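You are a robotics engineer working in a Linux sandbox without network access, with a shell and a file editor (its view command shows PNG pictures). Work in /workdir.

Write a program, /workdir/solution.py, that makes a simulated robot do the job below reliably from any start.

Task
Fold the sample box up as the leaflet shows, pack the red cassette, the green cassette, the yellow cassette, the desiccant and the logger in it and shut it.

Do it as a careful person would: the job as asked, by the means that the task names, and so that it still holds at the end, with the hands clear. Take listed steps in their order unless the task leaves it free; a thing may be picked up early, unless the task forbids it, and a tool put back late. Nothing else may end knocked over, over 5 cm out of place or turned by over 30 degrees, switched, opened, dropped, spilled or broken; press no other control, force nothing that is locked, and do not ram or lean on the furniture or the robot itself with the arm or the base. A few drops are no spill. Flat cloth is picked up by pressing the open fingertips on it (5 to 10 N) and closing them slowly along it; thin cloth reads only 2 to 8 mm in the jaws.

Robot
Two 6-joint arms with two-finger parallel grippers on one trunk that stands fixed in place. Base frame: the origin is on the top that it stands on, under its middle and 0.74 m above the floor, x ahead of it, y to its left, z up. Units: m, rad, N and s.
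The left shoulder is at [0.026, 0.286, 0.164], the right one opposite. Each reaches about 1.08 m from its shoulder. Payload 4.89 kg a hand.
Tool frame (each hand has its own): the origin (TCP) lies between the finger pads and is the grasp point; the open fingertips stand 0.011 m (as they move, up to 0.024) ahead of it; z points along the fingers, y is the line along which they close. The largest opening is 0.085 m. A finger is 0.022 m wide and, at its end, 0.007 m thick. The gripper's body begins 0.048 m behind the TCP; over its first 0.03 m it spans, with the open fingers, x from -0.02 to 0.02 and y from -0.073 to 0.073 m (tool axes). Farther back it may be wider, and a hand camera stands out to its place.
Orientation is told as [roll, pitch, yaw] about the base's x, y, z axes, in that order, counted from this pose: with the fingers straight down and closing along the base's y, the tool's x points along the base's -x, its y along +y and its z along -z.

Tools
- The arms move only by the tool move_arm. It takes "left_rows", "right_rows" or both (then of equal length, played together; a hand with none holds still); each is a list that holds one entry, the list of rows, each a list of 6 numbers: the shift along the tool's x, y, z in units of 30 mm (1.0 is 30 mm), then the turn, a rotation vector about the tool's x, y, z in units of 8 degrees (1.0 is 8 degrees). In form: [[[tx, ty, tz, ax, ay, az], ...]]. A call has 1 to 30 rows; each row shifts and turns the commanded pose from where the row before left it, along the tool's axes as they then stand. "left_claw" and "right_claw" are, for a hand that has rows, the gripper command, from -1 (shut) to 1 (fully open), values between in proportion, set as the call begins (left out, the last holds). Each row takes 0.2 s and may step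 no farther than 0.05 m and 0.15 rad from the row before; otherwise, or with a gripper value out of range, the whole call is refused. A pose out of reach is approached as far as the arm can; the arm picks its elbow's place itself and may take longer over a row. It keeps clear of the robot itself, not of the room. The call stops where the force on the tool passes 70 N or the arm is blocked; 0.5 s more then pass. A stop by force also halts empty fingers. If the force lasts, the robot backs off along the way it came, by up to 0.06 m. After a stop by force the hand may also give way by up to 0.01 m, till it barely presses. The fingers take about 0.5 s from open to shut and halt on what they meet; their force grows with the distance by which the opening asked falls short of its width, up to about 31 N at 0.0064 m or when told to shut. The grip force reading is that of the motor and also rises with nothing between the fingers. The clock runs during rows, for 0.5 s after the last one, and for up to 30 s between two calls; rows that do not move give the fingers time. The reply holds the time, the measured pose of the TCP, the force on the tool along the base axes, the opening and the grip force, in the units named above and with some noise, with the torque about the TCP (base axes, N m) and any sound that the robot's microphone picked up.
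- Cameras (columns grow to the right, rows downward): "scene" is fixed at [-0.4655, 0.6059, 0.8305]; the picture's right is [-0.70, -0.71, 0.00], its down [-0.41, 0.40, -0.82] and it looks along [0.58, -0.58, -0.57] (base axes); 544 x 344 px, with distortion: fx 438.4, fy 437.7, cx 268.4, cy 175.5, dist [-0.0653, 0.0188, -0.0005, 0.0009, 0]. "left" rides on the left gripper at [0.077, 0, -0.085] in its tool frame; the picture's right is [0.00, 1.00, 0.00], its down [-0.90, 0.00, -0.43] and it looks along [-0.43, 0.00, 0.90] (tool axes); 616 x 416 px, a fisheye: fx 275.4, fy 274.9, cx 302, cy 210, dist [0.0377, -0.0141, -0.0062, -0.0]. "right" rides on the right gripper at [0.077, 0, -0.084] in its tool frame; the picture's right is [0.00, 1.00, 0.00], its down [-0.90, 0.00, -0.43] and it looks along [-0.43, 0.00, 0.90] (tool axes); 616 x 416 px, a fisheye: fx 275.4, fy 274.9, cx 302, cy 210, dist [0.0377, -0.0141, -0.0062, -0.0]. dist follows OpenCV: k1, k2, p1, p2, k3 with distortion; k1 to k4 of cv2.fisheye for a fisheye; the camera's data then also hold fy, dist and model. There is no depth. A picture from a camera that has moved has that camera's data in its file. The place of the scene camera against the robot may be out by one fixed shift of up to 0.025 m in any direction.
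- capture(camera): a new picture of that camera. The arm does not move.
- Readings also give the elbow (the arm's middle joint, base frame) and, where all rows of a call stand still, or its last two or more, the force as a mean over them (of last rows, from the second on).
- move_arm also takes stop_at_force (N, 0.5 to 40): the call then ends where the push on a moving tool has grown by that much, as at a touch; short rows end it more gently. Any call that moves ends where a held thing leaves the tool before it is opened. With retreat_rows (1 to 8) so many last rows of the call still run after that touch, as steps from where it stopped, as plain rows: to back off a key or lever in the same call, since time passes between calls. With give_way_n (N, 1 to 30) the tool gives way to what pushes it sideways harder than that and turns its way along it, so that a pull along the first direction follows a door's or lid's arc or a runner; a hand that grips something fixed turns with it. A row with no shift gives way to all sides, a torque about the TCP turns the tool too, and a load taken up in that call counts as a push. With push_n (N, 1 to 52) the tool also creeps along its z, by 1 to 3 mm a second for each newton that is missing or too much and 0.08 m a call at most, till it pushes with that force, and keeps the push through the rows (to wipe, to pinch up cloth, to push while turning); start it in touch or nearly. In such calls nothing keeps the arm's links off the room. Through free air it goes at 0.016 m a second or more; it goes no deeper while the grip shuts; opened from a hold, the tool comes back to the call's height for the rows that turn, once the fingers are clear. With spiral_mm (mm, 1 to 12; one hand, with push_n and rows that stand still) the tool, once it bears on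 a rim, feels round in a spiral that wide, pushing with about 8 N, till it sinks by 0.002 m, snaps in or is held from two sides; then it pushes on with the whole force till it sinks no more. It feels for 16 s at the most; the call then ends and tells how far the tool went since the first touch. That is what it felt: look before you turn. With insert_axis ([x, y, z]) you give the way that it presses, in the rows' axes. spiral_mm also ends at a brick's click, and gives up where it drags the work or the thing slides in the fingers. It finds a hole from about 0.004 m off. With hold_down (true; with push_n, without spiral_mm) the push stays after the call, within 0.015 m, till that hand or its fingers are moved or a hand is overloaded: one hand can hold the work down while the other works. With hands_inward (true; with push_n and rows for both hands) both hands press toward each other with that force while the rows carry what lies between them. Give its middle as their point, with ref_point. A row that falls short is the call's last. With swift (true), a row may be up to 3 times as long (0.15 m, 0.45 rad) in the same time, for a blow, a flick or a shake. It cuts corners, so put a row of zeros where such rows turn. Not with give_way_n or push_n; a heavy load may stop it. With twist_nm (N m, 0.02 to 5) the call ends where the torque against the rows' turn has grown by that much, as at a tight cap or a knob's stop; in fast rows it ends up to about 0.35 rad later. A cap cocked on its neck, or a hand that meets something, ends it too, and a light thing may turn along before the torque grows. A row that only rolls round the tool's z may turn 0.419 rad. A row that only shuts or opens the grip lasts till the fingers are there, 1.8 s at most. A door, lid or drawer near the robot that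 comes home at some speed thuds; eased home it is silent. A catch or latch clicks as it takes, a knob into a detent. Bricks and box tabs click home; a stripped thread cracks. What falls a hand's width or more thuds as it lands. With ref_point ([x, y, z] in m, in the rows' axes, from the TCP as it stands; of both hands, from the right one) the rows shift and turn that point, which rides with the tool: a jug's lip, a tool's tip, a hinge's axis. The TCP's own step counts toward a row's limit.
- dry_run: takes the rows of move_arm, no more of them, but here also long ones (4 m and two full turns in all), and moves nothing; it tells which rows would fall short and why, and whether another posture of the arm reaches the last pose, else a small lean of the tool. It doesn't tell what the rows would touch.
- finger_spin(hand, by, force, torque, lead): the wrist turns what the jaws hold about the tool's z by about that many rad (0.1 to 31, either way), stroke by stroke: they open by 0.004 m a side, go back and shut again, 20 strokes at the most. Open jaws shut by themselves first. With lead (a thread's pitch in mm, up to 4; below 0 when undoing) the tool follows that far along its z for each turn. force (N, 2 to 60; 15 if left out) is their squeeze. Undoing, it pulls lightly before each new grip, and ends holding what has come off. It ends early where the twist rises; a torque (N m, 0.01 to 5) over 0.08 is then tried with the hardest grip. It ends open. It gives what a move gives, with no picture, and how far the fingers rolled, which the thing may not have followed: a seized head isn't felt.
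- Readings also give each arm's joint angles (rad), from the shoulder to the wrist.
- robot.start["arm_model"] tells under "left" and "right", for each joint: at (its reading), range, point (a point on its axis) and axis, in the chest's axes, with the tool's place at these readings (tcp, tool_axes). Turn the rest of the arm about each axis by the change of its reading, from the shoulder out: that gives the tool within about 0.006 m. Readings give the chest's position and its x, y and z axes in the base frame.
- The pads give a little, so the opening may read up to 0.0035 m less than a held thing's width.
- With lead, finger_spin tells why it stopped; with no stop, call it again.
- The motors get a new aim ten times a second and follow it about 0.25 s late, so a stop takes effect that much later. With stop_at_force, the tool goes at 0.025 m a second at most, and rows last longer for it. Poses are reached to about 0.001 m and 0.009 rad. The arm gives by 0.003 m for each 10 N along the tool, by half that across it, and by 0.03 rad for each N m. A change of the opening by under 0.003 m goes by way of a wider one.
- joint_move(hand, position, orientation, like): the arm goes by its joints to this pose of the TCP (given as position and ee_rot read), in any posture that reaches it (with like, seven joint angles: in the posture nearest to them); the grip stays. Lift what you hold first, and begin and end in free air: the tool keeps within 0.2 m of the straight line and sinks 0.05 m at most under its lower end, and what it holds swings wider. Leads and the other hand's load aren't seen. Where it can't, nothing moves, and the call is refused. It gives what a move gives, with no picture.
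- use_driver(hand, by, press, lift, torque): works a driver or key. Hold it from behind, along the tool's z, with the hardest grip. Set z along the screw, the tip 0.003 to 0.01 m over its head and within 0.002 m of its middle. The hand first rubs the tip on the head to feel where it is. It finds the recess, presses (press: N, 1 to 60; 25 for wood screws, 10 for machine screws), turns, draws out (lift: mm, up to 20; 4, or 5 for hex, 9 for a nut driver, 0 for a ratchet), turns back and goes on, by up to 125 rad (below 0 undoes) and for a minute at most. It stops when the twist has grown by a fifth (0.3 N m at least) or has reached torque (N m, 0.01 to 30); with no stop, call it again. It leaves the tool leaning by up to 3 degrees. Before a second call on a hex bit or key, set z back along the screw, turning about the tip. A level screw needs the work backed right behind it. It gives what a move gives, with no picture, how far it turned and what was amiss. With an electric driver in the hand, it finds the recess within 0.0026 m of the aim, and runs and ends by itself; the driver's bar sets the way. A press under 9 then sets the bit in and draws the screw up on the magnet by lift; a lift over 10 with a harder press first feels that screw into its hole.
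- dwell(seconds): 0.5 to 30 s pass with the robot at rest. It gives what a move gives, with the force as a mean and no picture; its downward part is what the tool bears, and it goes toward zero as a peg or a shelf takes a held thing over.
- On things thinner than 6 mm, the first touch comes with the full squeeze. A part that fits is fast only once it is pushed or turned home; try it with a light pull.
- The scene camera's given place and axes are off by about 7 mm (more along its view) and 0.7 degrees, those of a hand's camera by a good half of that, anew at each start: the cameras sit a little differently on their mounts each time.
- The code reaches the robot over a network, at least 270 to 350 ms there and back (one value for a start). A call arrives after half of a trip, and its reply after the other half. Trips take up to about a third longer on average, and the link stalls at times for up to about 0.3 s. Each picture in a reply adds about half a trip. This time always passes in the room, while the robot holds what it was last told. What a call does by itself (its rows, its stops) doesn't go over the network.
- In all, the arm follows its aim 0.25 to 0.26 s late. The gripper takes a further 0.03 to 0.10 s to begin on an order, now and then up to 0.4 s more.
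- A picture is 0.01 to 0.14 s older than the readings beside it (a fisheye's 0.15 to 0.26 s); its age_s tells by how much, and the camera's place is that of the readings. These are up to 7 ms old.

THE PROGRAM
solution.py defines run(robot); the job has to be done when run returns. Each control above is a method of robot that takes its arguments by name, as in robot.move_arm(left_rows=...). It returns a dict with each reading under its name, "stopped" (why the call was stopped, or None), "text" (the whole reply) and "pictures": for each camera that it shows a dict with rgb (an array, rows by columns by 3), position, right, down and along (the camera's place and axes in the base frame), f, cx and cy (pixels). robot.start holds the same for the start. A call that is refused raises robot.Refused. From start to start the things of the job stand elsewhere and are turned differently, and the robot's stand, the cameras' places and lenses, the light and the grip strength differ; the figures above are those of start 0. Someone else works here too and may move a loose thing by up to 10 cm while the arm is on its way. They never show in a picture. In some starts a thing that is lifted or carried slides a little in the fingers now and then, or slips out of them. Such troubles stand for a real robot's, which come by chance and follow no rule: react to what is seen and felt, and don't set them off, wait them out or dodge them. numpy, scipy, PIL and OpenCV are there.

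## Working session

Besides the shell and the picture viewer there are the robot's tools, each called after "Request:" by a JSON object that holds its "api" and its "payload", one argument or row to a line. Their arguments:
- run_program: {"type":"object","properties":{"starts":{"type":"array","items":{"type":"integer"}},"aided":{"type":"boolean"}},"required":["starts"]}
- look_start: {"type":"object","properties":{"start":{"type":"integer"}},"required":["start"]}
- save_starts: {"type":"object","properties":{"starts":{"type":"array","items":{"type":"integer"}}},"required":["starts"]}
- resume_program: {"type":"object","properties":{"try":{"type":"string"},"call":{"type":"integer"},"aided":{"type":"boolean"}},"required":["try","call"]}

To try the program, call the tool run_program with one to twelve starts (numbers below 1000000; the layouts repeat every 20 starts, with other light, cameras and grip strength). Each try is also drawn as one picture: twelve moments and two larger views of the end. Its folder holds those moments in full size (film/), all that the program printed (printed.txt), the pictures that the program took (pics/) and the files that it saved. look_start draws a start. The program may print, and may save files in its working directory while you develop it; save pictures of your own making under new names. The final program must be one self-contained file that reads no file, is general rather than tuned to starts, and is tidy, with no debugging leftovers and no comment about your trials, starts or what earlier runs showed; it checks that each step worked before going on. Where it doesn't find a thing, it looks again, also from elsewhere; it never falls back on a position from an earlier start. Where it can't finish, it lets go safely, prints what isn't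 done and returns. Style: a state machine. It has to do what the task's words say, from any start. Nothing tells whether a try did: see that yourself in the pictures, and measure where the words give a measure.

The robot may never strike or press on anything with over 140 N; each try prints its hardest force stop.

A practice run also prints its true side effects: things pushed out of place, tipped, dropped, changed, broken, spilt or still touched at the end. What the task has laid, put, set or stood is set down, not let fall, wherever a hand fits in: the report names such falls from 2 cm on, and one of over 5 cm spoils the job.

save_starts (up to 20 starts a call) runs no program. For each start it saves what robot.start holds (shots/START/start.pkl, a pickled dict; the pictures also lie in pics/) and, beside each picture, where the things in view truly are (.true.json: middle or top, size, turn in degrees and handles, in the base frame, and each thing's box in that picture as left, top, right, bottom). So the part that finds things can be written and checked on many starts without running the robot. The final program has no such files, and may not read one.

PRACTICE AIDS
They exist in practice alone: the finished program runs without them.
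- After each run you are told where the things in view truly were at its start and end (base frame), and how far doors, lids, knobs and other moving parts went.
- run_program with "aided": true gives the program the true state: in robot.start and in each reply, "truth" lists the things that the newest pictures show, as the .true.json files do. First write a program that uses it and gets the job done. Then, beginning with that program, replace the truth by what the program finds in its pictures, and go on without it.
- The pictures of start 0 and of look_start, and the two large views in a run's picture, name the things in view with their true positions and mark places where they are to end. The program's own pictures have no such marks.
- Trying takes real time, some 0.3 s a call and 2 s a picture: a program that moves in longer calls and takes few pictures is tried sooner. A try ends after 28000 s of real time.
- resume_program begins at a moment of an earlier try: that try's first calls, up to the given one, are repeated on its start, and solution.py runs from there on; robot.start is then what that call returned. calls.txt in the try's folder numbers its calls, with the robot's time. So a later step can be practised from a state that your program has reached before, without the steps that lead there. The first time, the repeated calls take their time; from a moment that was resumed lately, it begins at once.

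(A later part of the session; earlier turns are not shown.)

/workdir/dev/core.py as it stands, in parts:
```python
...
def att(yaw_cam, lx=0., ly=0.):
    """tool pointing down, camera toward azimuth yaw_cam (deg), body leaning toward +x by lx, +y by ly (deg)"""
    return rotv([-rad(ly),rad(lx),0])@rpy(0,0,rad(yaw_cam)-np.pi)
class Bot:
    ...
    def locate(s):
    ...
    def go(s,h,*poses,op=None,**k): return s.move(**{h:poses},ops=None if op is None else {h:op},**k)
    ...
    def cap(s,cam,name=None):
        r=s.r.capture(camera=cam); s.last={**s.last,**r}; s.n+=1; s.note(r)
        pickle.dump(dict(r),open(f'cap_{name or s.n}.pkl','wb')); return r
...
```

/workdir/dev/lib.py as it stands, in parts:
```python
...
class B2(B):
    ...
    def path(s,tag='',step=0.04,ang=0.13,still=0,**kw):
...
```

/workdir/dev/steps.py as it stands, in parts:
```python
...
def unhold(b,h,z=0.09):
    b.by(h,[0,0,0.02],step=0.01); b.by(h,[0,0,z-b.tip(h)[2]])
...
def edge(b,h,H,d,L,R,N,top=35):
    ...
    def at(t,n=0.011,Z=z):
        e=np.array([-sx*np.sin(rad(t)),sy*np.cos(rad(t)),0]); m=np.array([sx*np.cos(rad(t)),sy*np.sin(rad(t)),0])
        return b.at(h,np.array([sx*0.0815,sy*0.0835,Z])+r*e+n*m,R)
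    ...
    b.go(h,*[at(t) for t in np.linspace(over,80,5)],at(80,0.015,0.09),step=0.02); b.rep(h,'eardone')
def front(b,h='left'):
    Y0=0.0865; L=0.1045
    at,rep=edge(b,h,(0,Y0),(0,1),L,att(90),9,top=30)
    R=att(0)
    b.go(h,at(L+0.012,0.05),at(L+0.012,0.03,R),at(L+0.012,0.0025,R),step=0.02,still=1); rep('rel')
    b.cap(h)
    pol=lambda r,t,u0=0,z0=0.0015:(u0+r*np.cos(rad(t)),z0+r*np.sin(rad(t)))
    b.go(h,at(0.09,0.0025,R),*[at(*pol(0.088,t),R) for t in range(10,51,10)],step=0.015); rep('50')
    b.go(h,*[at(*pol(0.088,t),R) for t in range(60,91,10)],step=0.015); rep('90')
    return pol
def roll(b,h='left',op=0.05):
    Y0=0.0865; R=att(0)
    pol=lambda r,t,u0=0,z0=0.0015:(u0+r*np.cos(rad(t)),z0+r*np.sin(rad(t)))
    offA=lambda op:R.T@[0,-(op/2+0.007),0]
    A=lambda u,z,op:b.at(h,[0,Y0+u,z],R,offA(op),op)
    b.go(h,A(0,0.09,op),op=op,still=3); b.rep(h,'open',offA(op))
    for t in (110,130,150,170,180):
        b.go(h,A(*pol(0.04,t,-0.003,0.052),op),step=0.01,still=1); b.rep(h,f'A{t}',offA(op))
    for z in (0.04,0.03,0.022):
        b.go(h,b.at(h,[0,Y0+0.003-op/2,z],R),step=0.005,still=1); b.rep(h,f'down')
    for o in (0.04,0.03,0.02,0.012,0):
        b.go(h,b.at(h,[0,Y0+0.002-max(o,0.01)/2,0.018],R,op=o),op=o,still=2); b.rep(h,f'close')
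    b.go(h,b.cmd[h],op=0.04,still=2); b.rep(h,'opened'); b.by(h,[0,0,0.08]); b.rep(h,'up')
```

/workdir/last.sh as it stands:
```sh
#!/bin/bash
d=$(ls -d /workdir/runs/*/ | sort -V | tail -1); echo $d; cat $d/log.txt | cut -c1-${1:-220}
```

```bash
cd /workdir; cat runs/029_start11/log.txt | cut -c1-200; cat runs/030_start11/log.txt; ls runs/029_start11/pics | tail
```

```text
#8 slid l 40.6 108.6 -0.2 F -0.6 -2.7 7.1 op87.5  | B(118,-176,6) 
#16 hold r -35.4 45.0 2.0 F -4.9 -5.6 33.4 op0.1  | B(118,-175,6) 
#21 edge l 131.0 55.1 -0.8 F 8.0 0.9 2.3 op0.0  | B(118,-175,6) 
#22 edge l 131.0 55.2 -0.8 F 12.7 1.0 1.7 op0.0  | B(118,-175,6) 
#23 edge l 130.8 55.2 -0.8 F 16.0 0.8 1.5 op0.0  | B(118,-175,6) 
#24 arc l 119.9 55.3 30.0 F 13.8 4.5 6.0 op0.0  | B(117,-175,6) LS=38
#25 rel l 140.6 55.0 3.1 F 0.8 -0.5 0.0 op0.0  | B(117,-175,6) LS=14
#26 over l 57.0 53.9 32.4 F 1.8 -1.9 2.6 op0.0  | B(117,-175,6) LS=128
#28 done l 103.2 54.7 90.9 F 0.7 -0.6 0.1 op0.0  | B(117,-174,6) LS=74
#33 pinch l 83.7 49.1 28.2 F 0.1 -0.7 3.9 op2.7  | B(119,-174,6) LS=90
#34 slid l 81.2 50.3 28.2 F 0.2 0.0 0.3 op2.7  | B(160,-178,0) LS=90
#36 let go l 83.0 48.3 92.5 F 0.2 0.4 -0.3 op45.1  | B(160,-178,0) LS=74
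#41 hold l 31.5 58.6 4.9 F -4.6 3.4 29.1 op0.0  | B(160,-179,0) LS=74
#45 edge r -131.1 54.7 -0.6 F -10.9 -0.2 10.8 op0.1  | B(160,-179,0) LS=74
#46 edge r -130.7 54.8 -0.6 F -13.8 -1.1 10.3 op0.1  | B(160,-179,0) LS=74
#47 arc r -120.2 54.3 28.2 F -12.1 -1.7 3.5 op0.1  | B(162,-179,0) LS=74 RS=33
#48 rel r -140.4 54.4 1.6 F 0.4 0.4 1.5 op0.1  | B(162,-179,0) LS=74 RS=11
#49 over r -56.4 55.5 30.5 F -1.8 -0.5 3.1 op0.1  | B(163,-179,0) LS=74 RS=128
#51 done r -103.1 54.1 89.4 F -0.3 -0.6 0.2 op0.1  | B(163,-179,0) LS=74 RS=74
#58 pinch l 82.7 48.0 27.4 F -0.4 0.1 2.0 op2.4  | B(163,-179,1) LS=90 RS=74
#59 slid l 82.0 49.9 27.5 F -0.6 -0.6 0.9 op2.4  | B(166,-19,0) LS=90 RS=74
#61 let go l 81.1 48.1 91.1 F -0.8 -0.1 0.3 op44.6  | B(166,-19,0) LS=74 RS=74
#66 hold l 0.0 49.1 4.7 F -4.0 2.5 21.6 op0.1  | B(166,-19,0) LS=74 RS=74
#69 ear r 62.2 -44.5 17.3 F -0.2 0.2 0.7 op0.1  | B(166,-19,0) LBE=162 LS=68 RS=74
#70 eardone r 42.1 -105.3 89.7 F 0.0 0.8 0.5 op0.1  | B(166,-19,0) LBE=88 LS=66 RS=74
#73 ear r -63.6 -45.6 17.9 F 0.2 -0.1 0.2 op0.1  | B(166,-19,0) LS=66 RBE=163 RS=66
#74 eardone r -43.3 -106.5 88.5 F 0.1 -0.4 0.8 op0.1  | B(166,-19,0) LS=66 RBE=88 RS=66
#81 hold r -1.4 -45.7 4.5 F -4.6 -4.6 36.4 op0.1  | B(166,-19,0) LBE=88 LS=66 RBE=88 RS=66
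#84 ear l 64.5 43.7 18.8 F -0.5 -0.3 0.4 op0.1  | B(166,-18,0) LBE=88 LFE=164 LS=66 RBE=88 RS=66
#85 eardone l 43.2 105.0 90.4 F -0.3 0.1 0.8 op0.1  | B(166,-18,0) LBE=88 LFE=89 LS=66 RBE=88 RS=66
#88 ear l -62.4 43.0 18.5 F 0.7 0.1 0.1 op0.1  | B(167,-18,0) LBE=88 LFE=89 LS=66 RBE=88 RFE=162 RS=67
#89 eardone l -41.5 106.0 91.5 F -0.1 0.1 -0.8 op0.1  | B(167,-18,0) LBE=88 LFE=89 LS=66 RBE=88 RFE=88 RS=67
#4 !! l 2.0 207.1 -0.0 F 0.1 0.4 0.1 op0.1 stop 5 (left): the force on the tool passed its limit at 70 N (the readings are from after the stop) | B(166,-19,0) LBE=88 LFE=89 LS=66 RFE=88 RS=67
072_left.json
072_left.png
081_right.json
081_right.png
099_left.json
099_left.png
114_scene.json
114_scene.png
116_left.json
116_left.png
```

View /workdir/runs/029_start11/film.png

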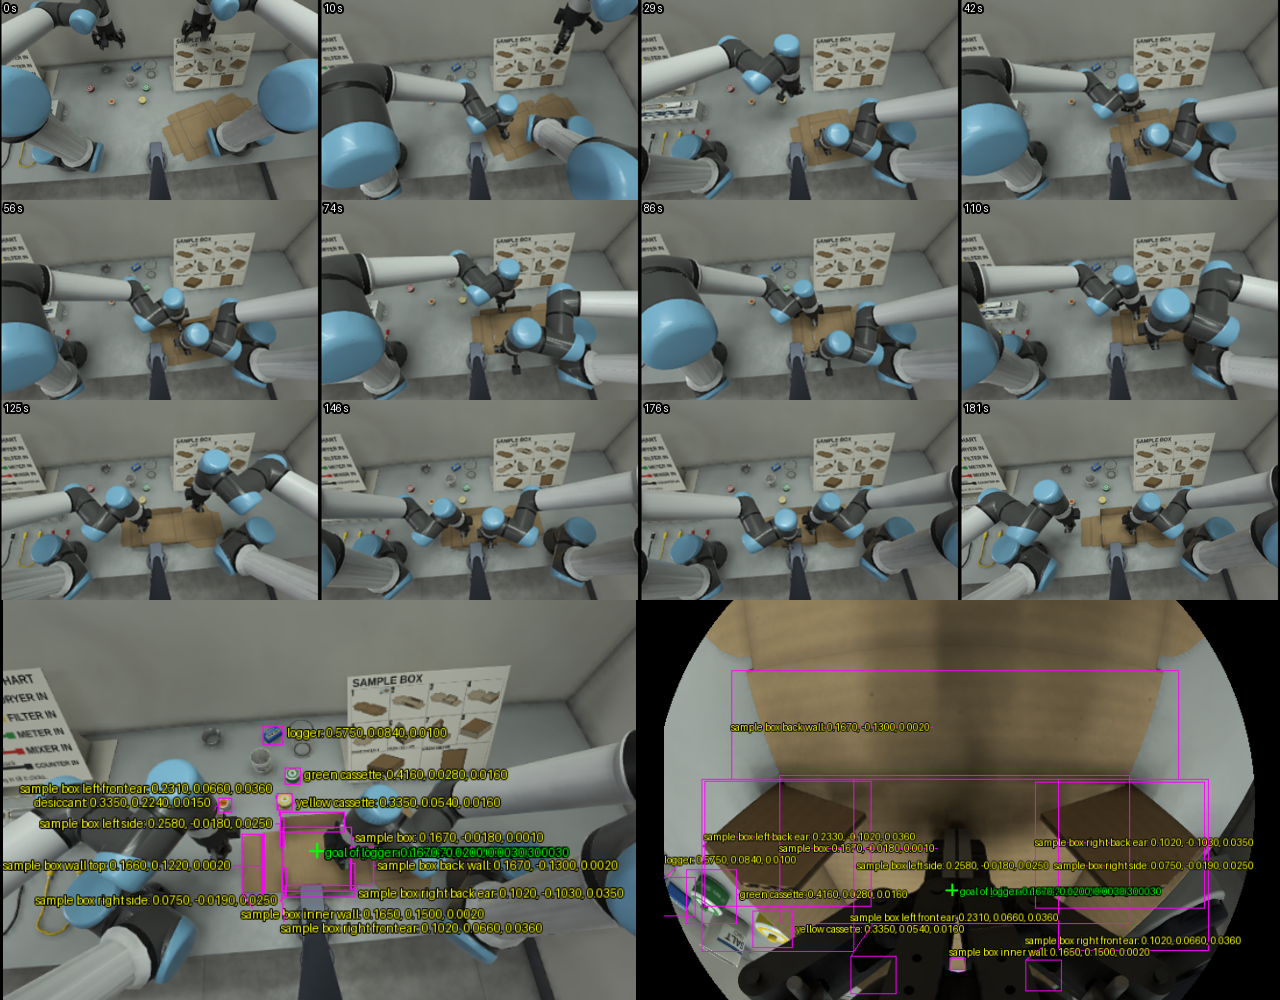

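View /workdir/v/a.png

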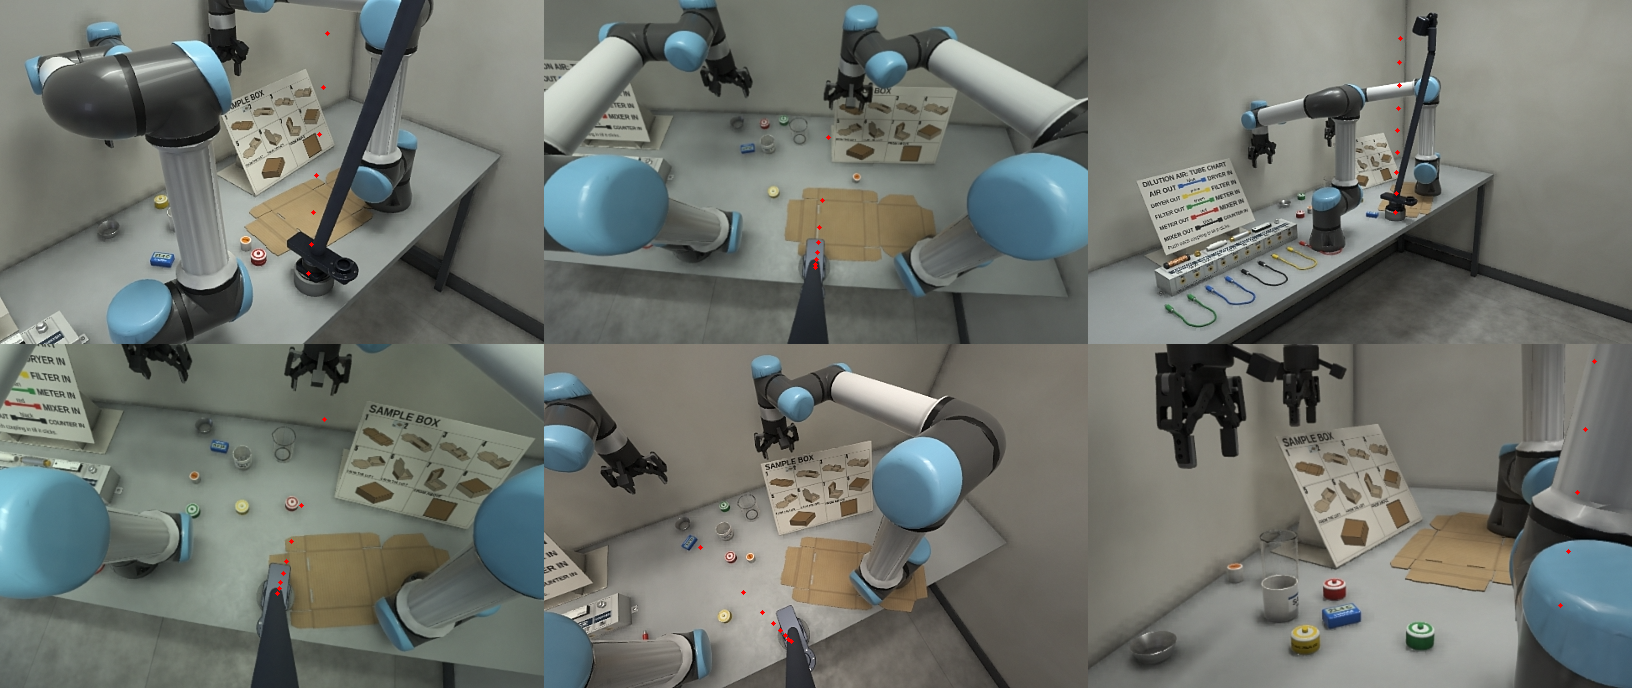

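```bash
cd /workdir; sed -i "s/at,rep=edge(b,h,(0,Y0),(0,1),L,att(90),9,top=30)/at,rep=edge(b,h,(0,Y0),(0,1),L,att(90,5),9,top=30)/; s/    R=att(0)\n    b.go(h,at(L+0.012/XX/" dev/steps.py
python - <<'E'
import re
s=open('/workdir/dev/steps.py').read()
s=s.replace("    R=att(0)\n    b.go(h,at(L+0.012,0.05)","    R=att(0,5)\n    b.go(h,at(L+0.012,0.05)")
open('/workdir/dev/steps.py','w').write(s)
E
grep -n "att(0" dev/steps.py
```

```text
69:    R=att(0,5)
77:    Y0=0.0865; R=att(0)
```

Request:
{"api": "resume_program", "payload": {
  "try": "029_start11",
  "call": 91,
  "aided": true
}}

```text
start 11: the program ran to its end; ended at 223 s after 28 calls; force stops 0; side effects: sample box is still touched; picture: runs/031_start11/film.png
truly, at the start (base frame, m): sample box middle [0.149, -0.244, 0.002], turned -163.0 degrees; red cassette middle [0.44, 0.359, 0.016], turned -123.0 degrees; sample box inside top [0.149, -0.246, 0.003], turned -163.0 degrees; green cassette middle [0.416, 0.028, 0.016], turned -44.0 degrees; yellow cassette middle [0.335, 0.054, 0.016], turned -41.0 degrees; desiccant middle [0.335, 0.224, 0.015], turned 68.0 degrees; logger middle [0.575, 0.084, 0.01], turned 126.0 degrees; leaflet middle [0.48, -0.339, 0.133], turned -89.0 degrees; salt pot middle [0.459, 0.115, 0.03], turned -79.0 degrees; weighing dish middle [0.579, 0.275, 0.012], turned -95.0 degrees; spare beaker middle [0.518, -0.005, 0.048], turned -93.0 degrees; sample box left back ear middle [0.283, -0.32, 0.002], turned to 0.0 degrees (shut 90.0, open 0.0); sample box left side middle [0.251, -0.213, 0.002], turned to 0.0 degrees (shut 90.0, open 0.0); sample box left lid wing middle [0.306, -0.428, 0.002], turned to 0.0 degrees (shut 90.0, open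 0.0); sample box left front ear middle [0.218, -0.106, 0.002], turned to -0.0 degrees (shut 90.0, open 0.0); sample box back wall middle [0.182, -0.351, 0.002], turned to -0.0 degrees (shut 90.0, open 0.0)
truly, at the end (base frame, m): sample box middle [0.167, -0.018, 0.001], turned -179.0 degrees; sample box inside top [0.167, -0.019, 0.003], turned -179.0 degrees; green cassette middle [0.416, 0.028, 0.016], turned -44.0 degrees; yellow cassette middle [0.335, 0.054, 0.016], turned -41.0 degrees; desiccant middle [0.335, 0.224, 0.015], turned 68.0 degrees; logger middle [0.575, 0.084, 0.01], turned 126.0 degrees; sample box back wall middle [0.168, -0.129, 0.002], turned to 0.5 degrees (shut 90.0, open 0.0); sample box right back ear middle [0.102, -0.103, 0.035], turned to 88.0 degrees (shut 90.0, open 0.0); sample box left back ear middle [0.234, -0.101, 0.036], turned to 87.6 degrees (shut 90.0, open 0.0); sample box right side middle [0.076, -0.019, 0.025], turned to 66.8 degrees (shut 90.0, open 0.0); sample box left front ear middle [0.231, 0.067, 0.036], turned to 89.3 degrees (shut 90.0, open 0.0); sample box left side middle [0.259, -0.017, 0.025], turned to 66.3 degrees (shut 90.0, open 0.0); sample box right front ear middle [0.102, 0.066, 0.036], turned to 87.8 degrees (shut 90.0, open 0.0); sample box front wall middle [0.166, 0.094, 0.002], turned to -0.0 degrees (shut 90.0, open 0.0); sample box wall top middle [0.165, 0.122, 0.002], turned to 2.4 degrees (shut 90.0, open 0.0); sample box inner wall middle [0.165, 0.15, 0.002], turned to -1.5 degrees (shut 90.0, open 0.0)
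truly, parts that move: sample box left back ear turns from 90 (shut) to 0 (open) degrees: 0 at the start, 0 to 87.7 on the way, 87.6 at the end; sample box left side turns from 90 (shut) to 0 (open) degrees: 0 at the start, 0 to 66.3 on the way, 66.3 at the end; sample box left lid wing turns from 90 (shut) to 0 (open) degrees: 0 at the start, 0 to 0 on the way, 0 at the end; sample box left front ear turns from 90 (shut) to 0 (open) degrees: -0 at the start, -0 to 89.3 on the way, 89.3 at the end; sample box back wall turns from 90 (shut) to 0 (open) degrees: -0 at the start, -0 to 0.5 on the way, 0.5 at the end; sample box right back ear turns from 90 (shut) to 0 (open) degrees: 88.1 at the start, 88 to 88.1 on the way, 88 at the end; sample box right side turns from 90 (shut) to 0 (open) degrees: 66.8 at the start, 66.8 to 66.8 on the way, 66.8 at the end; sample box inner wall turns from 90 (shut) to 0 (open) degrees: 0 at the start, -1.6 to 14.3 on the way, -1.5 at the end
```

```bash
cd /workdir; ./last.sh
```

```text
/workdir/runs/031_start11/
#5 edge l 2.7 191.3 -0.8 F 0.9 19.1 10.5 op0.1  | B(167,-18,0) LBE=88 LS=66 RBE=88 RFE=88 RS=67
#6 arc l 1.9 174.5 49.3 F 0.9 6.0 1.3 op0.1  | B(167,-19,1) FW=15 IW=14 LBE=88 LS=66 RBE=88 RFE=88 RS=67 WT=17
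#7 rel l 1.4 201.3 2.1 F -0.3 -0.2 0.0 op0.1  | B(167,-18,1) IW=-1 LBE=88 LS=66 RBE=88 RFE=88 RS=67 WT=3
#9 50 l 2.5 140.8 68.2 F -0.0 -0.4 0.7 op0.1  | B(167,-18,1) IW=-2 LBE=88 LFE=89 LS=66 RBE=88 RFE=88 RS=67 WT=2
#10 90 l 1.8 84.1 88.2 F -0.4 -0.5 -0.3 op0.1  | B(167,-18,1) IW=-2 LBE=88 LFE=89 LS=66 RBE=88 RFE=88 RS=67 WT=2
#11 open l 2.2 85.0 88.9 F -0.1 -0.9 0.4 op50.4  | B(167,-18,1) IW=-2 LBE=88 LFE=89 LS=66 RBE=88 RFE=88 RS=67 WT=2
#12 A110 l 2.7 68.1 88.6 F -0.4 0.1 0.0 op50.4  | B(167,-18,1) IW=-2 LBE=88 LFE=89 LS=66 RBE=88 RFE=88 RS=67 WT=2
#13 A130 l 1.5 55.9 81.1 F -0.3 -0.4 0.1 op50.4  | B(167,-18,1) IW=-2 LBE=88 LFE=89 LS=66 RBE=88 RFE=88 RS=67 WT=2
#14 A150 l 1.7 47.3 70.5 F -0.0 -0.3 0.3 op50.4  | B(167,-18,1) IW=-2 LBE=88 LFE=89 LS=66 RBE=88 RFE=88 RS=67 WT=2
#15 A170 l 2.1 42.1 57.9 F 0.3 -0.0 -0.4 op50.4  | B(167,-18,1) IW=-2 LBE=88 LFE=89 LS=66 RBE=88 RFE=88 RS=67 WT=2
#16 A180 l 2.2 42.2 50.8 F -0.4 1.2 0.3 op50.4  | B(167,-18,1) IW=-2 LBE=88 LFE=89 LS=66 RBE=88 RFE=88 RS=67 WT=2
#17 down l 2.0 62.3 38.9 F -0.2 -0.8 0.0 op50.4  | B(167,-18,1) IW=-2 LBE=88 LFE=89 LS=66 RBE=88 RFE=88 RS=67 WT=2
#18 down l 2.1 62.0 28.6 F -0.4 0.1 0.5 op50.4  | B(167,-18,1) IW=-2 LBE=88 LFE=89 LS=66 RBE=88 RFE=88 RS=67 WT=2
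#19 down l 2.2 63.1 20.8 F -0.0 -0.6 0.4 op50.4  | B(167,-18,1) IW=-2 LBE=88 LFE=89 LS=66 RBE=88 RFE=88 RS=67 WT=2
#20 close l 2.0 67.6 16.6 F 0.1 -0.2 -0.4 op40.4  | B(167,-18,1) IW=-2 LBE=88 LFE=89 LS=66 RBE=88 RFE=88 RS=67 WT=2
#21 close l 2.1 71.4 16.7 F 0.0 0.1 -0.2 op29.5  | B(167,-18,1) IW=-2 LBE=88 LFE=89 LS=66 RBE=88 RFE=88 RS=67 WT=2
#22 close l 1.4 76.9 16.6 F 0.7 0.2 -0.7 op19.7  | B(167,-18,1) IW=-2 LBE=88 LFE=89 LS=66 RBE=88 RFE=88 RS=67 WT=2
#23 close l 1.9 80.8 16.4 F -0.2 -0.7 -0.2 op11.8  | B(167,-18,1) IW=-2 LBE=88 LFE=89 LS=66 RBE=88 RFE=88 RS=67 WT=2
#24 close l 2.1 82.0 16.6 F 0.5 0.1 1.0 op0.0  | B(167,-18,1) IW=-2 LBE=88 LFE=89 LS=66 RBE=88 RFE=88 RS=67 WT=2
#25 opened l 2.1 82.0 18.2 F 0.1 -0.2 0.7 op40.1  | B(167,-18,1) IW=-2 LBE=88 LFE=89 LS=66 RBE=88 RFE=88 RS=67 WT=2
#26 up l 1.8 82.2 99.3 F 0.3 0.3 0.0 op40.1  | B(167,-18,1) IW=-2 LBE=88 LFE=89 LS=66 RBE=88 RFE=88 RS=67 WT=2
```

```bash
cd /workdir; python - <<'E'
s=open('/workdir/dev/steps.py').read()
i=s.index('def front('); j=s.index('def roll(')
s=s[:i]+'''def front(b,h='left'):
    Y0=0.0865; L=0.1045; R=att(90,5)
    at,rep=edge(b,h,(0,Y0),(0,1),L,R,9,top=30)
    for u,z in ((0.078,0.056),(0.066,0.058),(0.052,0.058),(0.036,0.06),(0.02,0.065),(0.006,0.075),(-0.005,0.085)):
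        b.go(h,at(u,z),step=0.008); rep('up')
    b.cap('scene')
    b.go(h,at(0.03,0.09),at(0.06,0.09)); rep('back')
'''+s[j:]
open('/workdir/dev/steps.py','w').write(s)
E
cat > solution.py <<'E'
import sys; sys.path.insert(0,'/workdir/dev')
from steps import *
def run(robot):
    b=Bot(robot); b.op={'left':0,'right':0}; b.cap('left'); b.locate()
    front(b); b.cap('scene'); b.cap('left')
E
```

```text
(no output)
```

Request:
{"api": "resume_program", "payload": {
  "try": "029_start11",
  "call": 91,
  "aided": true
}}

```text
start 11: the program ran to its end; ended at 201 s after 17 calls; force stops 0; side effects: sample box is still touched; picture: runs/032_start11/film.png
truly, at the start (base frame, m): sample box middle [0.149, -0.244, 0.002], turned -163.0 degrees; red cassette middle [0.44, 0.359, 0.016], turned -123.0 degrees; sample box inside top [0.149, -0.246, 0.003], turned -163.0 degrees; green cassette middle [0.416, 0.028, 0.016], turned -44.0 degrees; yellow cassette middle [0.335, 0.054, 0.016], turned -41.0 degrees; desiccant middle [0.335, 0.224, 0.015], turned 68.0 degrees; logger middle [0.575, 0.084, 0.01], turned 126.0 degrees; leaflet middle [0.48, -0.339, 0.133], turned -89.0 degrees; salt pot middle [0.459, 0.115, 0.03], turned -79.0 degrees; weighing dish middle [0.579, 0.275, 0.012], turned -95.0 degrees; spare beaker middle [0.518, -0.005, 0.048], turned -93.0 degrees; sample box left back ear middle [0.283, -0.32, 0.002], turned to 0.0 degrees (shut 90.0, open 0.0); sample box left side middle [0.251, -0.213, 0.002], turned to 0.0 degrees (shut 90.0, open 0.0); sample box left lid wing middle [0.306, -0.428, 0.002], turned to 0.0 degrees (shut 90.0, open 0.0); sample box left front ear middle [0.218, -0.106, 0.002], turned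 to -0.0 degrees (shut 90.0, open 0.0); sample box back wall middle [0.182, -0.351, 0.002], turned to -0.0 degrees (shut 90.0, open 0.0)
truly, at the end (base frame, m): sample box middle [0.167, -0.018, 0.001], turned -179.0 degrees; red cassette middle [0.44, 0.359, 0.016], turned -123.0 degrees; sample box inside top [0.167, -0.02, 0.003], turned -179.0 degrees; green cassette middle [0.416, 0.028, 0.016], turned -44.0 degrees; yellow cassette middle [0.335, 0.054, 0.016], turned -41.0 degrees; desiccant middle [0.335, 0.224, 0.015], turned 68.0 degrees; logger middle [0.575, 0.084, 0.01], turned 126.0 degrees; sample box back wall middle [0.168, -0.13, 0.002], turned to 0.5 degrees (shut 90.0, open 0.0); sample box right back ear middle [0.102, -0.103, 0.035], turned to 88.1 degrees (shut 90.0, open 0.0); sample box left back ear middle [0.234, -0.102, 0.036], turned to 87.6 degrees (shut 90.0, open 0.0); sample box inner wall middle [0.165, 0.141, 0.023], turned to -0.6 degrees (shut 90.0, open 0.0); sample box right side middle [0.075, -0.019, 0.025], turned to 66.8 degrees (shut 90.0, open 0.0); sample box left side middle [0.258, -0.017, 0.025], turned to 66.3 degrees (shut 90.0, open 0.0); sample box wall top middle [0.165, 0.121, 0.004], turned to 44.2 degrees (shut 90.0, open 0.0); sample box front wall middle [0.166, 0.094, 0.002], turned to -0.0 degrees (shut 90.0, open 0.0); sample box right front ear middle [0.102, 0.065, 0.036], turned to 87.9 degrees (shut 90.0, open 0.0)
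truly, parts that move: sample box left back ear turns from 90 (shut) to 0 (open) degrees: 0 at the start, 0 to 87.7 on the way, 87.6 at the end; sample box left side turns from 90 (shut) to 0 (open) degrees: 0 at the start, 0 to 66.3 on the way, 66.3 at the end; sample box left lid wing turns from 90 (shut) to 0 (open) degrees: 0 at the start, 0 to 0 on the way, 0 at the end; sample box left front ear turns from 90 (shut) to 0 (open) degrees: -0 at the start, -0 to 89.3 on the way, 89.3 at the end; sample box back wall turns from 90 (shut) to 0 (open) degrees: -0 at the start, -0 to 0.5 on the way, 0.5 at the end; sample box right back ear turns from 90 (shut) to 0 (open) degrees: 88.1 at the start, 88.1 to 88.1 on the way, 88.1 at the end; sample box right side turns from 90 (shut) to 0 (open) degrees: 66.8 at the start, 66.8 to 66.8 on the way, 66.8 at the end; sample box inner wall turns from 90 (shut) to 0 (open) degrees: 0 at the start, -0.6 to 14.8 on the way, -0.6 at the end
```

```bash
cd /workdir; ./last.sh
```

```text
/workdir/runs/032_start11/
#5 edge l 2.1 191.4 -0.8 F 1.1 18.7 10.1 op0.1  | B(167,-18,0) LBE=88 LS=66 RBE=88 RFE=88 RS=67
#6 arc l 1.6 174.0 49.5 F 1.6 5.6 1.1 op0.1  | B(167,-18,1) FW=14 IW=14 LBE=88 LS=66 RBE=88 RFE=88 RS=67 WT=19
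#7 up l 1.0 162.8 54.8 F 1.0 3.1 1.4 op0.1  | B(167,-18,1) FW=10 IW=15 LBE=88 LS=66 RBE=88 RFE=88 RS=67 WT=39
#8 up l 1.8 150.3 57.0 F -0.6 3.8 2.2 op0.1  | B(167,-18,1) FW=6 IW=14 LBE=88 LS=66 RBE=88 RFE=88 RS=67 WT=58
#9 up l 2.4 135.8 56.9 F -0.6 2.1 1.1 op0.1  | B(167,-18,1) FW=4 IW=12 LBE=88 LFE=89 RBE=88 RFE=88 RS=67 WT=77
#10 up l 1.7 120.2 58.9 F 0.5 1.5 0.2 op0.1  | B(167,-18,1) FW=10 IW=12 LBE=88 LFE=89 RBE=88 RFE=88 RS=67 WT=88
#11 up l 1.9 105.1 63.3 F -0.3 0.0 -0.4 op0.1  | B(167,-18,1) LBE=88 LFE=89 RBE=88 RFE=88 RS=67 WT=44
#12 up l 1.7 91.2 73.8 F 0.1 -0.0 -0.4 op0.1  | B(167,-18,1) LBE=88 LFE=89 RBE=88 RFE=88 RS=67 WT=44
#13 up l 1.2 79.7 83.4 F -0.4 0.1 -0.5 op0.1  | B(167,-18,1) LBE=88 LFE=89 LS=66 RBE=88 RFE=88 RS=67
#15 back l 2.3 143.5 89.9 F -0.4 0.5 -0.6 op0.1  | B(167,-18,1) LBE=88 LS=66 RBE=88 RFE=88 RS=67 WT=44
```

```bash
cd /workdir; python - <<'E'
s=open('/workdir/dev/steps.py').read()
i=s.index('def front('); j=s.index('def roll(')
s=s[:i]+'''def front(b,h='left'):
    Y0=0.0865; L=0.1045; R=att(90,5)
    at,rep=edge(b,h,(0,Y0),(0,1),L,R,9,top=30)
    b.go(h,at(0.078,0.055),at(0.069,0.055),step=0.008,still=2); rep('up')
    R=att(0,5)
    b.go(h,at(0.1,0.045),at(0.115,0.035),at(0.115,0.02,R),at(0.115,0.004,R),step=0.015); rep('rel')
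    pol=lambda r,t,u0=0,z0=0.0015:(u0+r*np.cos(rad(t)),z0+r*np.sin(rad(t)))
    b.go(h,at(0.097,0.004,R),step=0.01); rep('in')
    for r,t in ((0.092,15),(0.087,30),(0.085,45),(0.085,60),(0.085,75),(0.085,90)):
        b.go(h,at(*pol(r,t),R),step=0.01); rep(f'up{t}')
    b.cap('scene')
'''+s[j:]
open('/workdir/dev/steps.py','w').write(s)
E
cat > solution.py <<'E'
import sys; sys.path.insert(0,'/workdir/dev')
from steps import *
def run(robot):
    b=Bot(robot); b.op={'left':0,'right':0}; b.cap('left'); b.locate()
    front(b); roll(b); b.cap('scene'); b.cap('left')
E
```

```text
(no output)
```

Request:
{"api": "resume_program", "payload": {
  "try": "029_start11",
  "call": 91,
  "aided": true
}}

```text
start 11: the program ran to its end; ended at 238 s after 35 calls; force stops 0; side effects: sample box is still touched; picture: runs/033_start11/film.png
truly, at the start (base frame, m): sample box middle [0.149, -0.244, 0.002], turned -163.0 degrees; red cassette middle [0.44, 0.359, 0.016], turned -123.0 degrees; sample box inside top [0.149, -0.246, 0.003], turned -163.0 degrees; green cassette middle [0.416, 0.028, 0.016], turned -44.0 degrees; yellow cassette middle [0.335, 0.054, 0.016], turned -41.0 degrees; desiccant middle [0.335, 0.224, 0.015], turned 68.0 degrees; logger middle [0.575, 0.084, 0.01], turned 126.0 degrees; leaflet middle [0.48, -0.339, 0.133], turned -89.0 degrees; salt pot middle [0.459, 0.115, 0.03], turned -79.0 degrees; weighing dish middle [0.579, 0.275, 0.012], turned -95.0 degrees; spare beaker middle [0.518, -0.005, 0.048], turned -93.0 degrees; sample box left back ear middle [0.283, -0.32, 0.002], turned to 0.0 degrees (shut 90.0, open 0.0); sample box left side middle [0.251, -0.213, 0.002], turned to 0.0 degrees (shut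 90.0, open 0.0); sample box left lid wing middle [0.306, -0.428, 0.002], turned to 0.0 degrees (shut 90.0, open 0.0); sample box left front ear middle [0.218, -0.106, 0.002], turned to -0.0 degrees (shut 90.0, open 0.0); sample box back wall middle [0.182, -0.351, 0.002], turned to -0.0 degrees (shut 90.0, open 0.0)
truly, at the end (base frame, m): sample box middle [0.167, -0.022, 0.002], turned -179.0 degrees; sample box inside top [0.167, -0.024, 0.003], turned -179.0 degrees; green cassette middle [0.416, 0.028, 0.016], turned -44.0 degrees; yellow cassette middle [0.335, 0.054, 0.016], turned -41.0 degrees; desiccant middle [0.335, 0.224, 0.015], turned 68.0 degrees; logger middle [0.575, 0.084, 0.01], turned 126.0 degrees; sample box inner wall middle [0.166, 0.089, 0.073], turned to 1.5 degrees (shut 90.0, open 0.0); sample box back wall middle [0.168, -0.134, 0.002], turned to 0.0 degrees (shut 90.0, open 0.0); sample box right back ear middle [0.107, -0.107, 0.033], turned to 87.9 degrees (shut 90.0, open 0.0); sample box left back ear middle [0.229, -0.106, 0.033], turned to 87.5 degrees (shut 90.0, open 0.0); sample box wall top middle [0.166, 0.094, 0.045], turned to 44.9 degrees (shut 90.0, open 0.0); sample box right side middle [0.079, -0.023, 0.026], turned to 74.8 degrees (shut 90.0, open 0.0); sample box left side middle [0.255, -0.021, 0.026], turned to 74.7 degrees (shut 90.0, open 0.0); sample box front wall middle [0.166, 0.08, 0.022], turned to 53.4 degrees (shut 90.0, open 0.0); sample box right front ear middle [0.106, 0.062, 0.033], turned to 87.9 degrees (shut 90.0, open 0.0); sample box left front ear middle [0.226, 0.062, 0.033], turned to 89.3 degrees (shut 90.0, open 0.0)
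truly, parts that move: sample box left back ear turns from 90 (shut) to 0 (open) degrees: 0 at the start, 0 to 87.7 on the way, 87.5 at the end; sample box left side turns from 90 (shut) to 0 (open) degrees: 0 at the start, 0 to 74.7 on the way, 74.7 at the end; sample box left lid wing turns from 90 (shut) to 0 (open) degrees: 0 at the start, 0 to 0 on the way, 0 at the end; sample box left front ear turns from 90 (shut) to 0 (open) degrees: -0 at the start, -0 to 129 on the way, 89.3 at the end; sample box back wall turns from 90 (shut) to 0 (open) degrees: -0 at the start, -0 to 0.5 on the way, 0 at the end; sample box right back ear turns from 90 (shut) to 0 (open) degrees: 88.1 at the start, 87.9 to 88.1 on the way, 87.9 at the end; sample box right side turns from 90 (shut) to 0 (open) degrees: 66.8 at the start, 66.8 to 80.3 on the way, 74.8 at the end; sample box inner wall turns from 90 (shut) to 0 (open) degrees: 0 at the start, 0 to 14.6 on the way, 1.5 at the end
```

```bash
cd /workdir; ./last.sh
```

```text
/workdir/runs/033_start11/
#5 edge l 2.7 191.3 -0.8 F 0.9 19.1 10.5 op0.1  | B(167,-18,0) LBE=88 LS=66 RBE=88 RFE=88 RS=67
#6 arc l 1.9 174.5 49.3 F 0.9 6.0 1.3 op0.1  | B(167,-19,1) FW=15 IW=14 LBE=88 LS=66 RBE=88 RFE=88 RS=67 WT=17
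#7 up l 1.8 153.8 53.4 F -0.8 2.7 1.2 op0.1  | B(167,-19,1) FW=8 IW=14 LBE=88 LS=66 RBE=88 RFE=88 RS=67 WT=52
#8 rel l 1.5 199.7 3.9 F 0.1 -0.2 -0.5 op0.1  | B(167,-18,1) LBE=88 LS=66 RBE=88 RFE=88 RS=67 WT=23
#9 in l 1.0 188.8 5.9 F -0.3 33.3 15.6 op0.1  | B(167,-21,1) IW=1 LBE=88 LS=66 RBE=88 RFE=88 RS=67 WT=26
#10 up15 l 1.7 173.5 25.4 F 0.5 3.0 1.5 op0.1  | B(167,-21,1) FW=3 IW=8 LBE=88 LS=66 RBE=88 RFE=88 RS=67 WT=43
#11 up30 l 2.0 160.8 44.3 F 0.8 2.3 -0.4 op0.1  | B(167,-21,1) FW=13 IW=9 LBE=88 LS=66 RBE=88 RFE=88 RS=67 WT=46
#12 up45 l 1.1 145.3 60.9 F 1.3 2.4 -0.2 op0.1  | B(167,-20,1) FW=23 IW=10 LBE=88 LS=66 RBE=88 RFE=88 RS=67 WT=51
#13 up60 l 1.5 127.7 74.1 F -1.0 1.9 0.0 op0.1  | B(167,-20,1) FW=38 IW=9 LBE=88 LS=66 RBE=88 RFE=88 RS=67 WT=48
#14 up75 l 1.7 106.1 83.6 F -0.8 1.9 0.4 op0.1  | B(167,-20,1) FW=52 IW=8 LBE=88 LS=66 RBE=88 RFE=88 RS=67 WT=47
#15 up90 l 1.6 84.9 86.6 F 1.3 0.8 0.7 op0.1  | B(167,-20,1) FW=66 IW=8 LBE=88 LFE=89 RBE=88 RFE=88 RS=67 WT=46
#17 open l 2.1 84.1 89.8 F 0.8 0.9 1.6 op50.0  | B(167,-20,1) FW=70 IW=6 LBE=88 LFE=89 RBE=88 RFE=88 RS=67 WT=42
#18 A110 l 2.0 67.7 88.9 F -0.3 0.9 0.7 op50.0  | B(167,-20,1) FW=80 IW=6 LBE=88 LFE=89 RBE=88 RFE=88 RS=67 WT=42
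#19 A130 l 2.0 55.9 81.6 F 0.6 0.5 2.3 op50.0  | B(167,-19,1) FW=85 IW=8 LBE=88 LFE=99 RBE=88 RFE=99 RS=67 WT=46
#20 A150 l 1.4 47.3 72.0 F 0.8 0.1 4.6 op50.3  | B(167,-19,1) FW=92 IW=10 LBE=88 LFE=114 RBE=88 RFE=113 RS=70 WT=50
#21 A170 l 2.2 40.6 62.4 F -0.5 -1.1 11.5 op51.0  | B(167,-19,1) FW=97 IW=14 LBE=88 LFE=126 RBE=88 RFE=126 RS=74 WT=54
#22 A180 l 2.6 38.2 58.2 F 1.4 -3.5 14.1 op51.8  | B(167,-19,1) FW=97 IW=15 LBE=88 LFE=129 RBE=88 RFE=129 RS=76 WT=58
#23 down l 2.8 62.7 41.3 F 0.3 1.2 5.0 op53.1  | B(167,-19,1) FW=95 IW=11 LBE=88 LFE=128 RBE=88 RFE=128 RS=79 WT=65
#24 down l 2.4 64.0 32.2 F -0.5 2.3 7.6 op54.6  | B(167,-19,1) FW=95 IW=10 LBE=88 LFE=127 RBE=88 RFE=128 RS=79 WT=66
#25 down l 2.2 64.7 25.5 F 1.3 7.2 10.2 op55.7  | B(167,-19,1) FW=95 IW=9 LBE=88 LFE=127 RBE=88 RFE=128 RS=79 WT=66
#26 close l 2.2 68.2 24.2 F -1.8 4.4 16.6 op51.2  | B(167,-19,1) FW=92 IW=12 LBE=88 LFE=124 RBE=88 RFE=124 RS=79 WT=66
#27 close l 2.3 70.9 24.3 F -2.7 -0.8 13.7 op50.4  | B(167,-19,1) FW=89 IW=13 LBE=88 LFE=120 RBE=88 RFE=119 RS=79 WT=69
#28 close l 2.1 75.0 23.9 F -1.4 -3.1 11.2 op50.4  | B(167,-19,1) FW=84 IW=14 LBE=88 LFE=115 RBE=88 RFE=114 RS=79 WT=72
#29 close l 2.3 78.2 23.6 F -1.7 -2.6 7.2 op50.4  | B(167,-19,1) FW=80 IW=15 LBE=88 LFE=112 RBE=88 RFE=111 RS=80 WT=75
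#30 close l 2.1 79.0 23.5 F -2.2 -4.0 6.8 op50.4  | B(167,-19,1) FW=79 IW=15 LBE=88 LFE=111 RBE=88 RFE=110 RS=80 WT=76
#31 opened l 1.9 78.4 24.3 F -0.1 -1.2 0.1 op50.1  | B(167,-18,1) FW=80 IW=11 LBE=88 LFE=111 RBE=88 RFE=110 RS=80 WT=78
#33 up l -0.7 84.8 99.6 F -0.0 -0.7 0.9 op39.7  | B(167,-22,1) FW=53 IW=2 LBE=88 LS=75 RBE=88 RFE=88 RS=75 WT=45
```

```bash
cd /workdir; python - <<'E'
s=open('/workdir/dev/steps.py').read()
i=s.index('def front('); j=s.index('def roll(')
s=s[:i]+'''def pol(r,t,u0=0,z0=0.0015): return (u0+r*np.cos(rad(t)),z0+r*np.sin(rad(t)))
def front(b,h='left'):
    Y0=0.0865; L=0.1045; R=att(90,5)
    at,rep=edge(b,h,(0,Y0),(0,1),L,R,9,top=30)
    b.go(h,at(0.078,0.055),at(0.069,0.055),step=0.008,still=2); rep('up')
    R=att(0,5)
    b.go(h,at(0.1,0.045),at(0.115,0.035),at(0.115,0.02,R),at(0.115,0.006,R),step=0.015); rep('rel')
    b.go(h,at(0.105,0.006,R),*[at(*pol(r,t),R) for r,t in ((0.095,15),(0.089,30),(0.086,45),(0.085,60),(0.085,75),(0.085,90),(0.085,105),(0.085,112))],step=0.01,still=2); rep('up')
    b.go(h,at(0,0.09,R),at(0.05,0.085,R),at(0.08,0.07,R),step=0.02); rep('back')
def earhold(b,h='right',depth=0.006):
    R=att(-90)
    b.go(h,b.at(h,[0,-0.0835,0.09],R,op=0.085),op=0.085); b.rep(h,'above')
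    b.go(h,b.at(h,[0,-0.0835,0.056],R),step=0.008,still=1); b.rep(h,'ears')
    b.go(h,b.at(h,[0,-0.0835,0.05-depth],R),step=0.004,still=2); b.rep(h,'ears')
'''+s[j:]
s=s.replace("""    b.go(h,A(0,0.09,op),op=op,still=3); b.rep(h,'open',offA(op))
""","""    b.go(h,A(0.07,0.06,op),op=op,still=3); b.rep(h,'open',offA(op))
    for t in (60,75,90):
        b.go(h,A(*pol(0.085,t),op),step=0.01); b.rep(h,f'F{t}',offA(op))
""")
open('/workdir/dev/steps.py','w').write(s)
E
cat > solution.py <<'E'
import sys; sys.path.insert(0,'/workdir/dev')
from steps import *
def run(robot):
    b=Bot(robot); b.op={'left':0,'right':0}; b.cap('left'); b.locate()
    front(b); unhold(b,'right'); b.locate(); earhold(b); b.cap('left'); roll(b); b.cap('scene'); b.cap('left')
E
```

```text
(no output)
```

Request:
{"api": "resume_program", "payload": {
  "try": "029_start11",
  "call": 91,
  "aided": true
}}

```text
start 11: the program ran to its end; ended at 247 s after 38 calls; force stops 0; side effects: sample box right back ear is still touched; sample box left back ear is still touched; picture: runs/034_start11/film.png
truly, at the start (base frame, m): sample box middle [0.149, -0.244, 0.002], turned -163.0 degrees; red cassette middle [0.44, 0.359, 0.016], turned -123.0 degrees; sample box inside top [0.149, -0.246, 0.003], turned -163.0 degrees; green cassette middle [0.416, 0.028, 0.016], turned -44.0 degrees; yellow cassette middle [0.335, 0.054, 0.016], turned -41.0 degrees; desiccant middle [0.335, 0.224, 0.015], turned 68.0 degrees; logger middle [0.575, 0.084, 0.01], turned 126.0 degrees; leaflet middle [0.48, -0.339, 0.133], turned -89.0 degrees; salt pot middle [0.459, 0.115, 0.03], turned -79.0 degrees; weighing dish middle [0.579, 0.275, 0.012], turned -95.0 degrees; spare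 beaker middle [0.518, -0.005, 0.048], turned -93.0 degrees; sample box left back ear middle [0.283, -0.32, 0.002], turned to 0.0 degrees (shut 90.0, open 0.0); sample box left side middle [0.251, -0.213, 0.002], turned to 0.0 degrees (shut 90.0, open 0.0); sample box left lid wing middle [0.306, -0.428, 0.002], turned to 0.0 degrees (shut 90.0, open 0.0); sample box left front ear middle [0.218, -0.106, 0.002], turned to -0.0 degrees (shut 90.0, open 0.0); sample box back wall middle [0.182, -0.351, 0.002], turned to -0.0 degrees (shut 90.0, open 0.0)
truly, at the end (base frame, m): sample box middle [0.168, -0.019, 0.002], turned -179.0 degrees; red cassette middle [0.44, 0.359, 0.016], turned -123.0 degrees; sample box inside top [0.168, -0.02, 0.003], turned -179.0 degrees; green cassette middle [0.416, 0.028, 0.016], turned -44.0 degrees; yellow cassette middle [0.335, 0.054, 0.016], turned -41.0 degrees; desiccant middle [0.335, 0.224, 0.015], turned 68.0 degrees; logger middle [0.575, 0.084, 0.01], turned 126.0 degrees; sample box back wall middle [0.169, -0.131, 0.002], turned to 0.0 degrees (shut 90.0, open 0.0); sample box right back ear middle [0.115, -0.102, 0.027], turned to 90.4 degrees (shut 90.0, open 0.0); sample box left back ear middle [0.222, -0.102, 0.027], turned to 89.8 degrees (shut 90.0, open 0.0); sample box inner wall middle [0.166, 0.091, 0.069], turned to 8.0 degrees (shut 90.0, open 0.0); sample box wall top middle [0.166, 0.1, 0.043], turned to 53.8 degrees (shut 90.0, open 0.0); sample box front wall middle [0.166, 0.084, 0.02], turned to 48.7 degrees (shut 90.0, open 0.0); sample box right front ear middle [0.114, 0.065, 0.027], turned to 87.9 degrees (shut 90.0, open 0.0); sample box left front ear middle [0.219, 0.065, 0.027], turned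 to 89.2 degrees (shut 90.0, open 0.0); sample box right side middle [0.086, -0.02, 0.027], turned to 89.8 degrees (shut 90.0, open 0.0)
truly, parts that move: sample box left back ear turns from 90 (shut) to 0 (open) degrees: 0 at the start, 0 to 90 on the way, 89.8 at the end; sample box left side turns from 90 (shut) to 0 (open) degrees: 0 at the start, 0 to 91.1 on the way, 89.3 at the end; sample box left lid wing turns from 90 (shut) to 0 (open) degrees: 0 at the start, 0 to 0 on the way, 0 at the end; sample box left front ear turns from 90 (shut) to 0 (open) degrees: -0 at the start, -0 to 103.1 on the way, 89.2 at the end; sample box back wall turns from 90 (shut) to 0 (open) degrees: -0 at the start, -0 to 0.6 on the way, 0 at the end; sample box right back ear turns from 90 (shut) to 0 (open) degrees: 88.1 at the start, 87.9 to 90.5 on the way, 90.4 at the end; sample box right side turns from 90 (shut) to 0 (open) degrees: 66.8 at the start, 66.8 to 91.5 on the way, 89.8 at the end; sample box inner wall turns from 90 (shut) to 0 (open) degrees: 0 at the start, 0 to 17 on the way, 8 at the end
```

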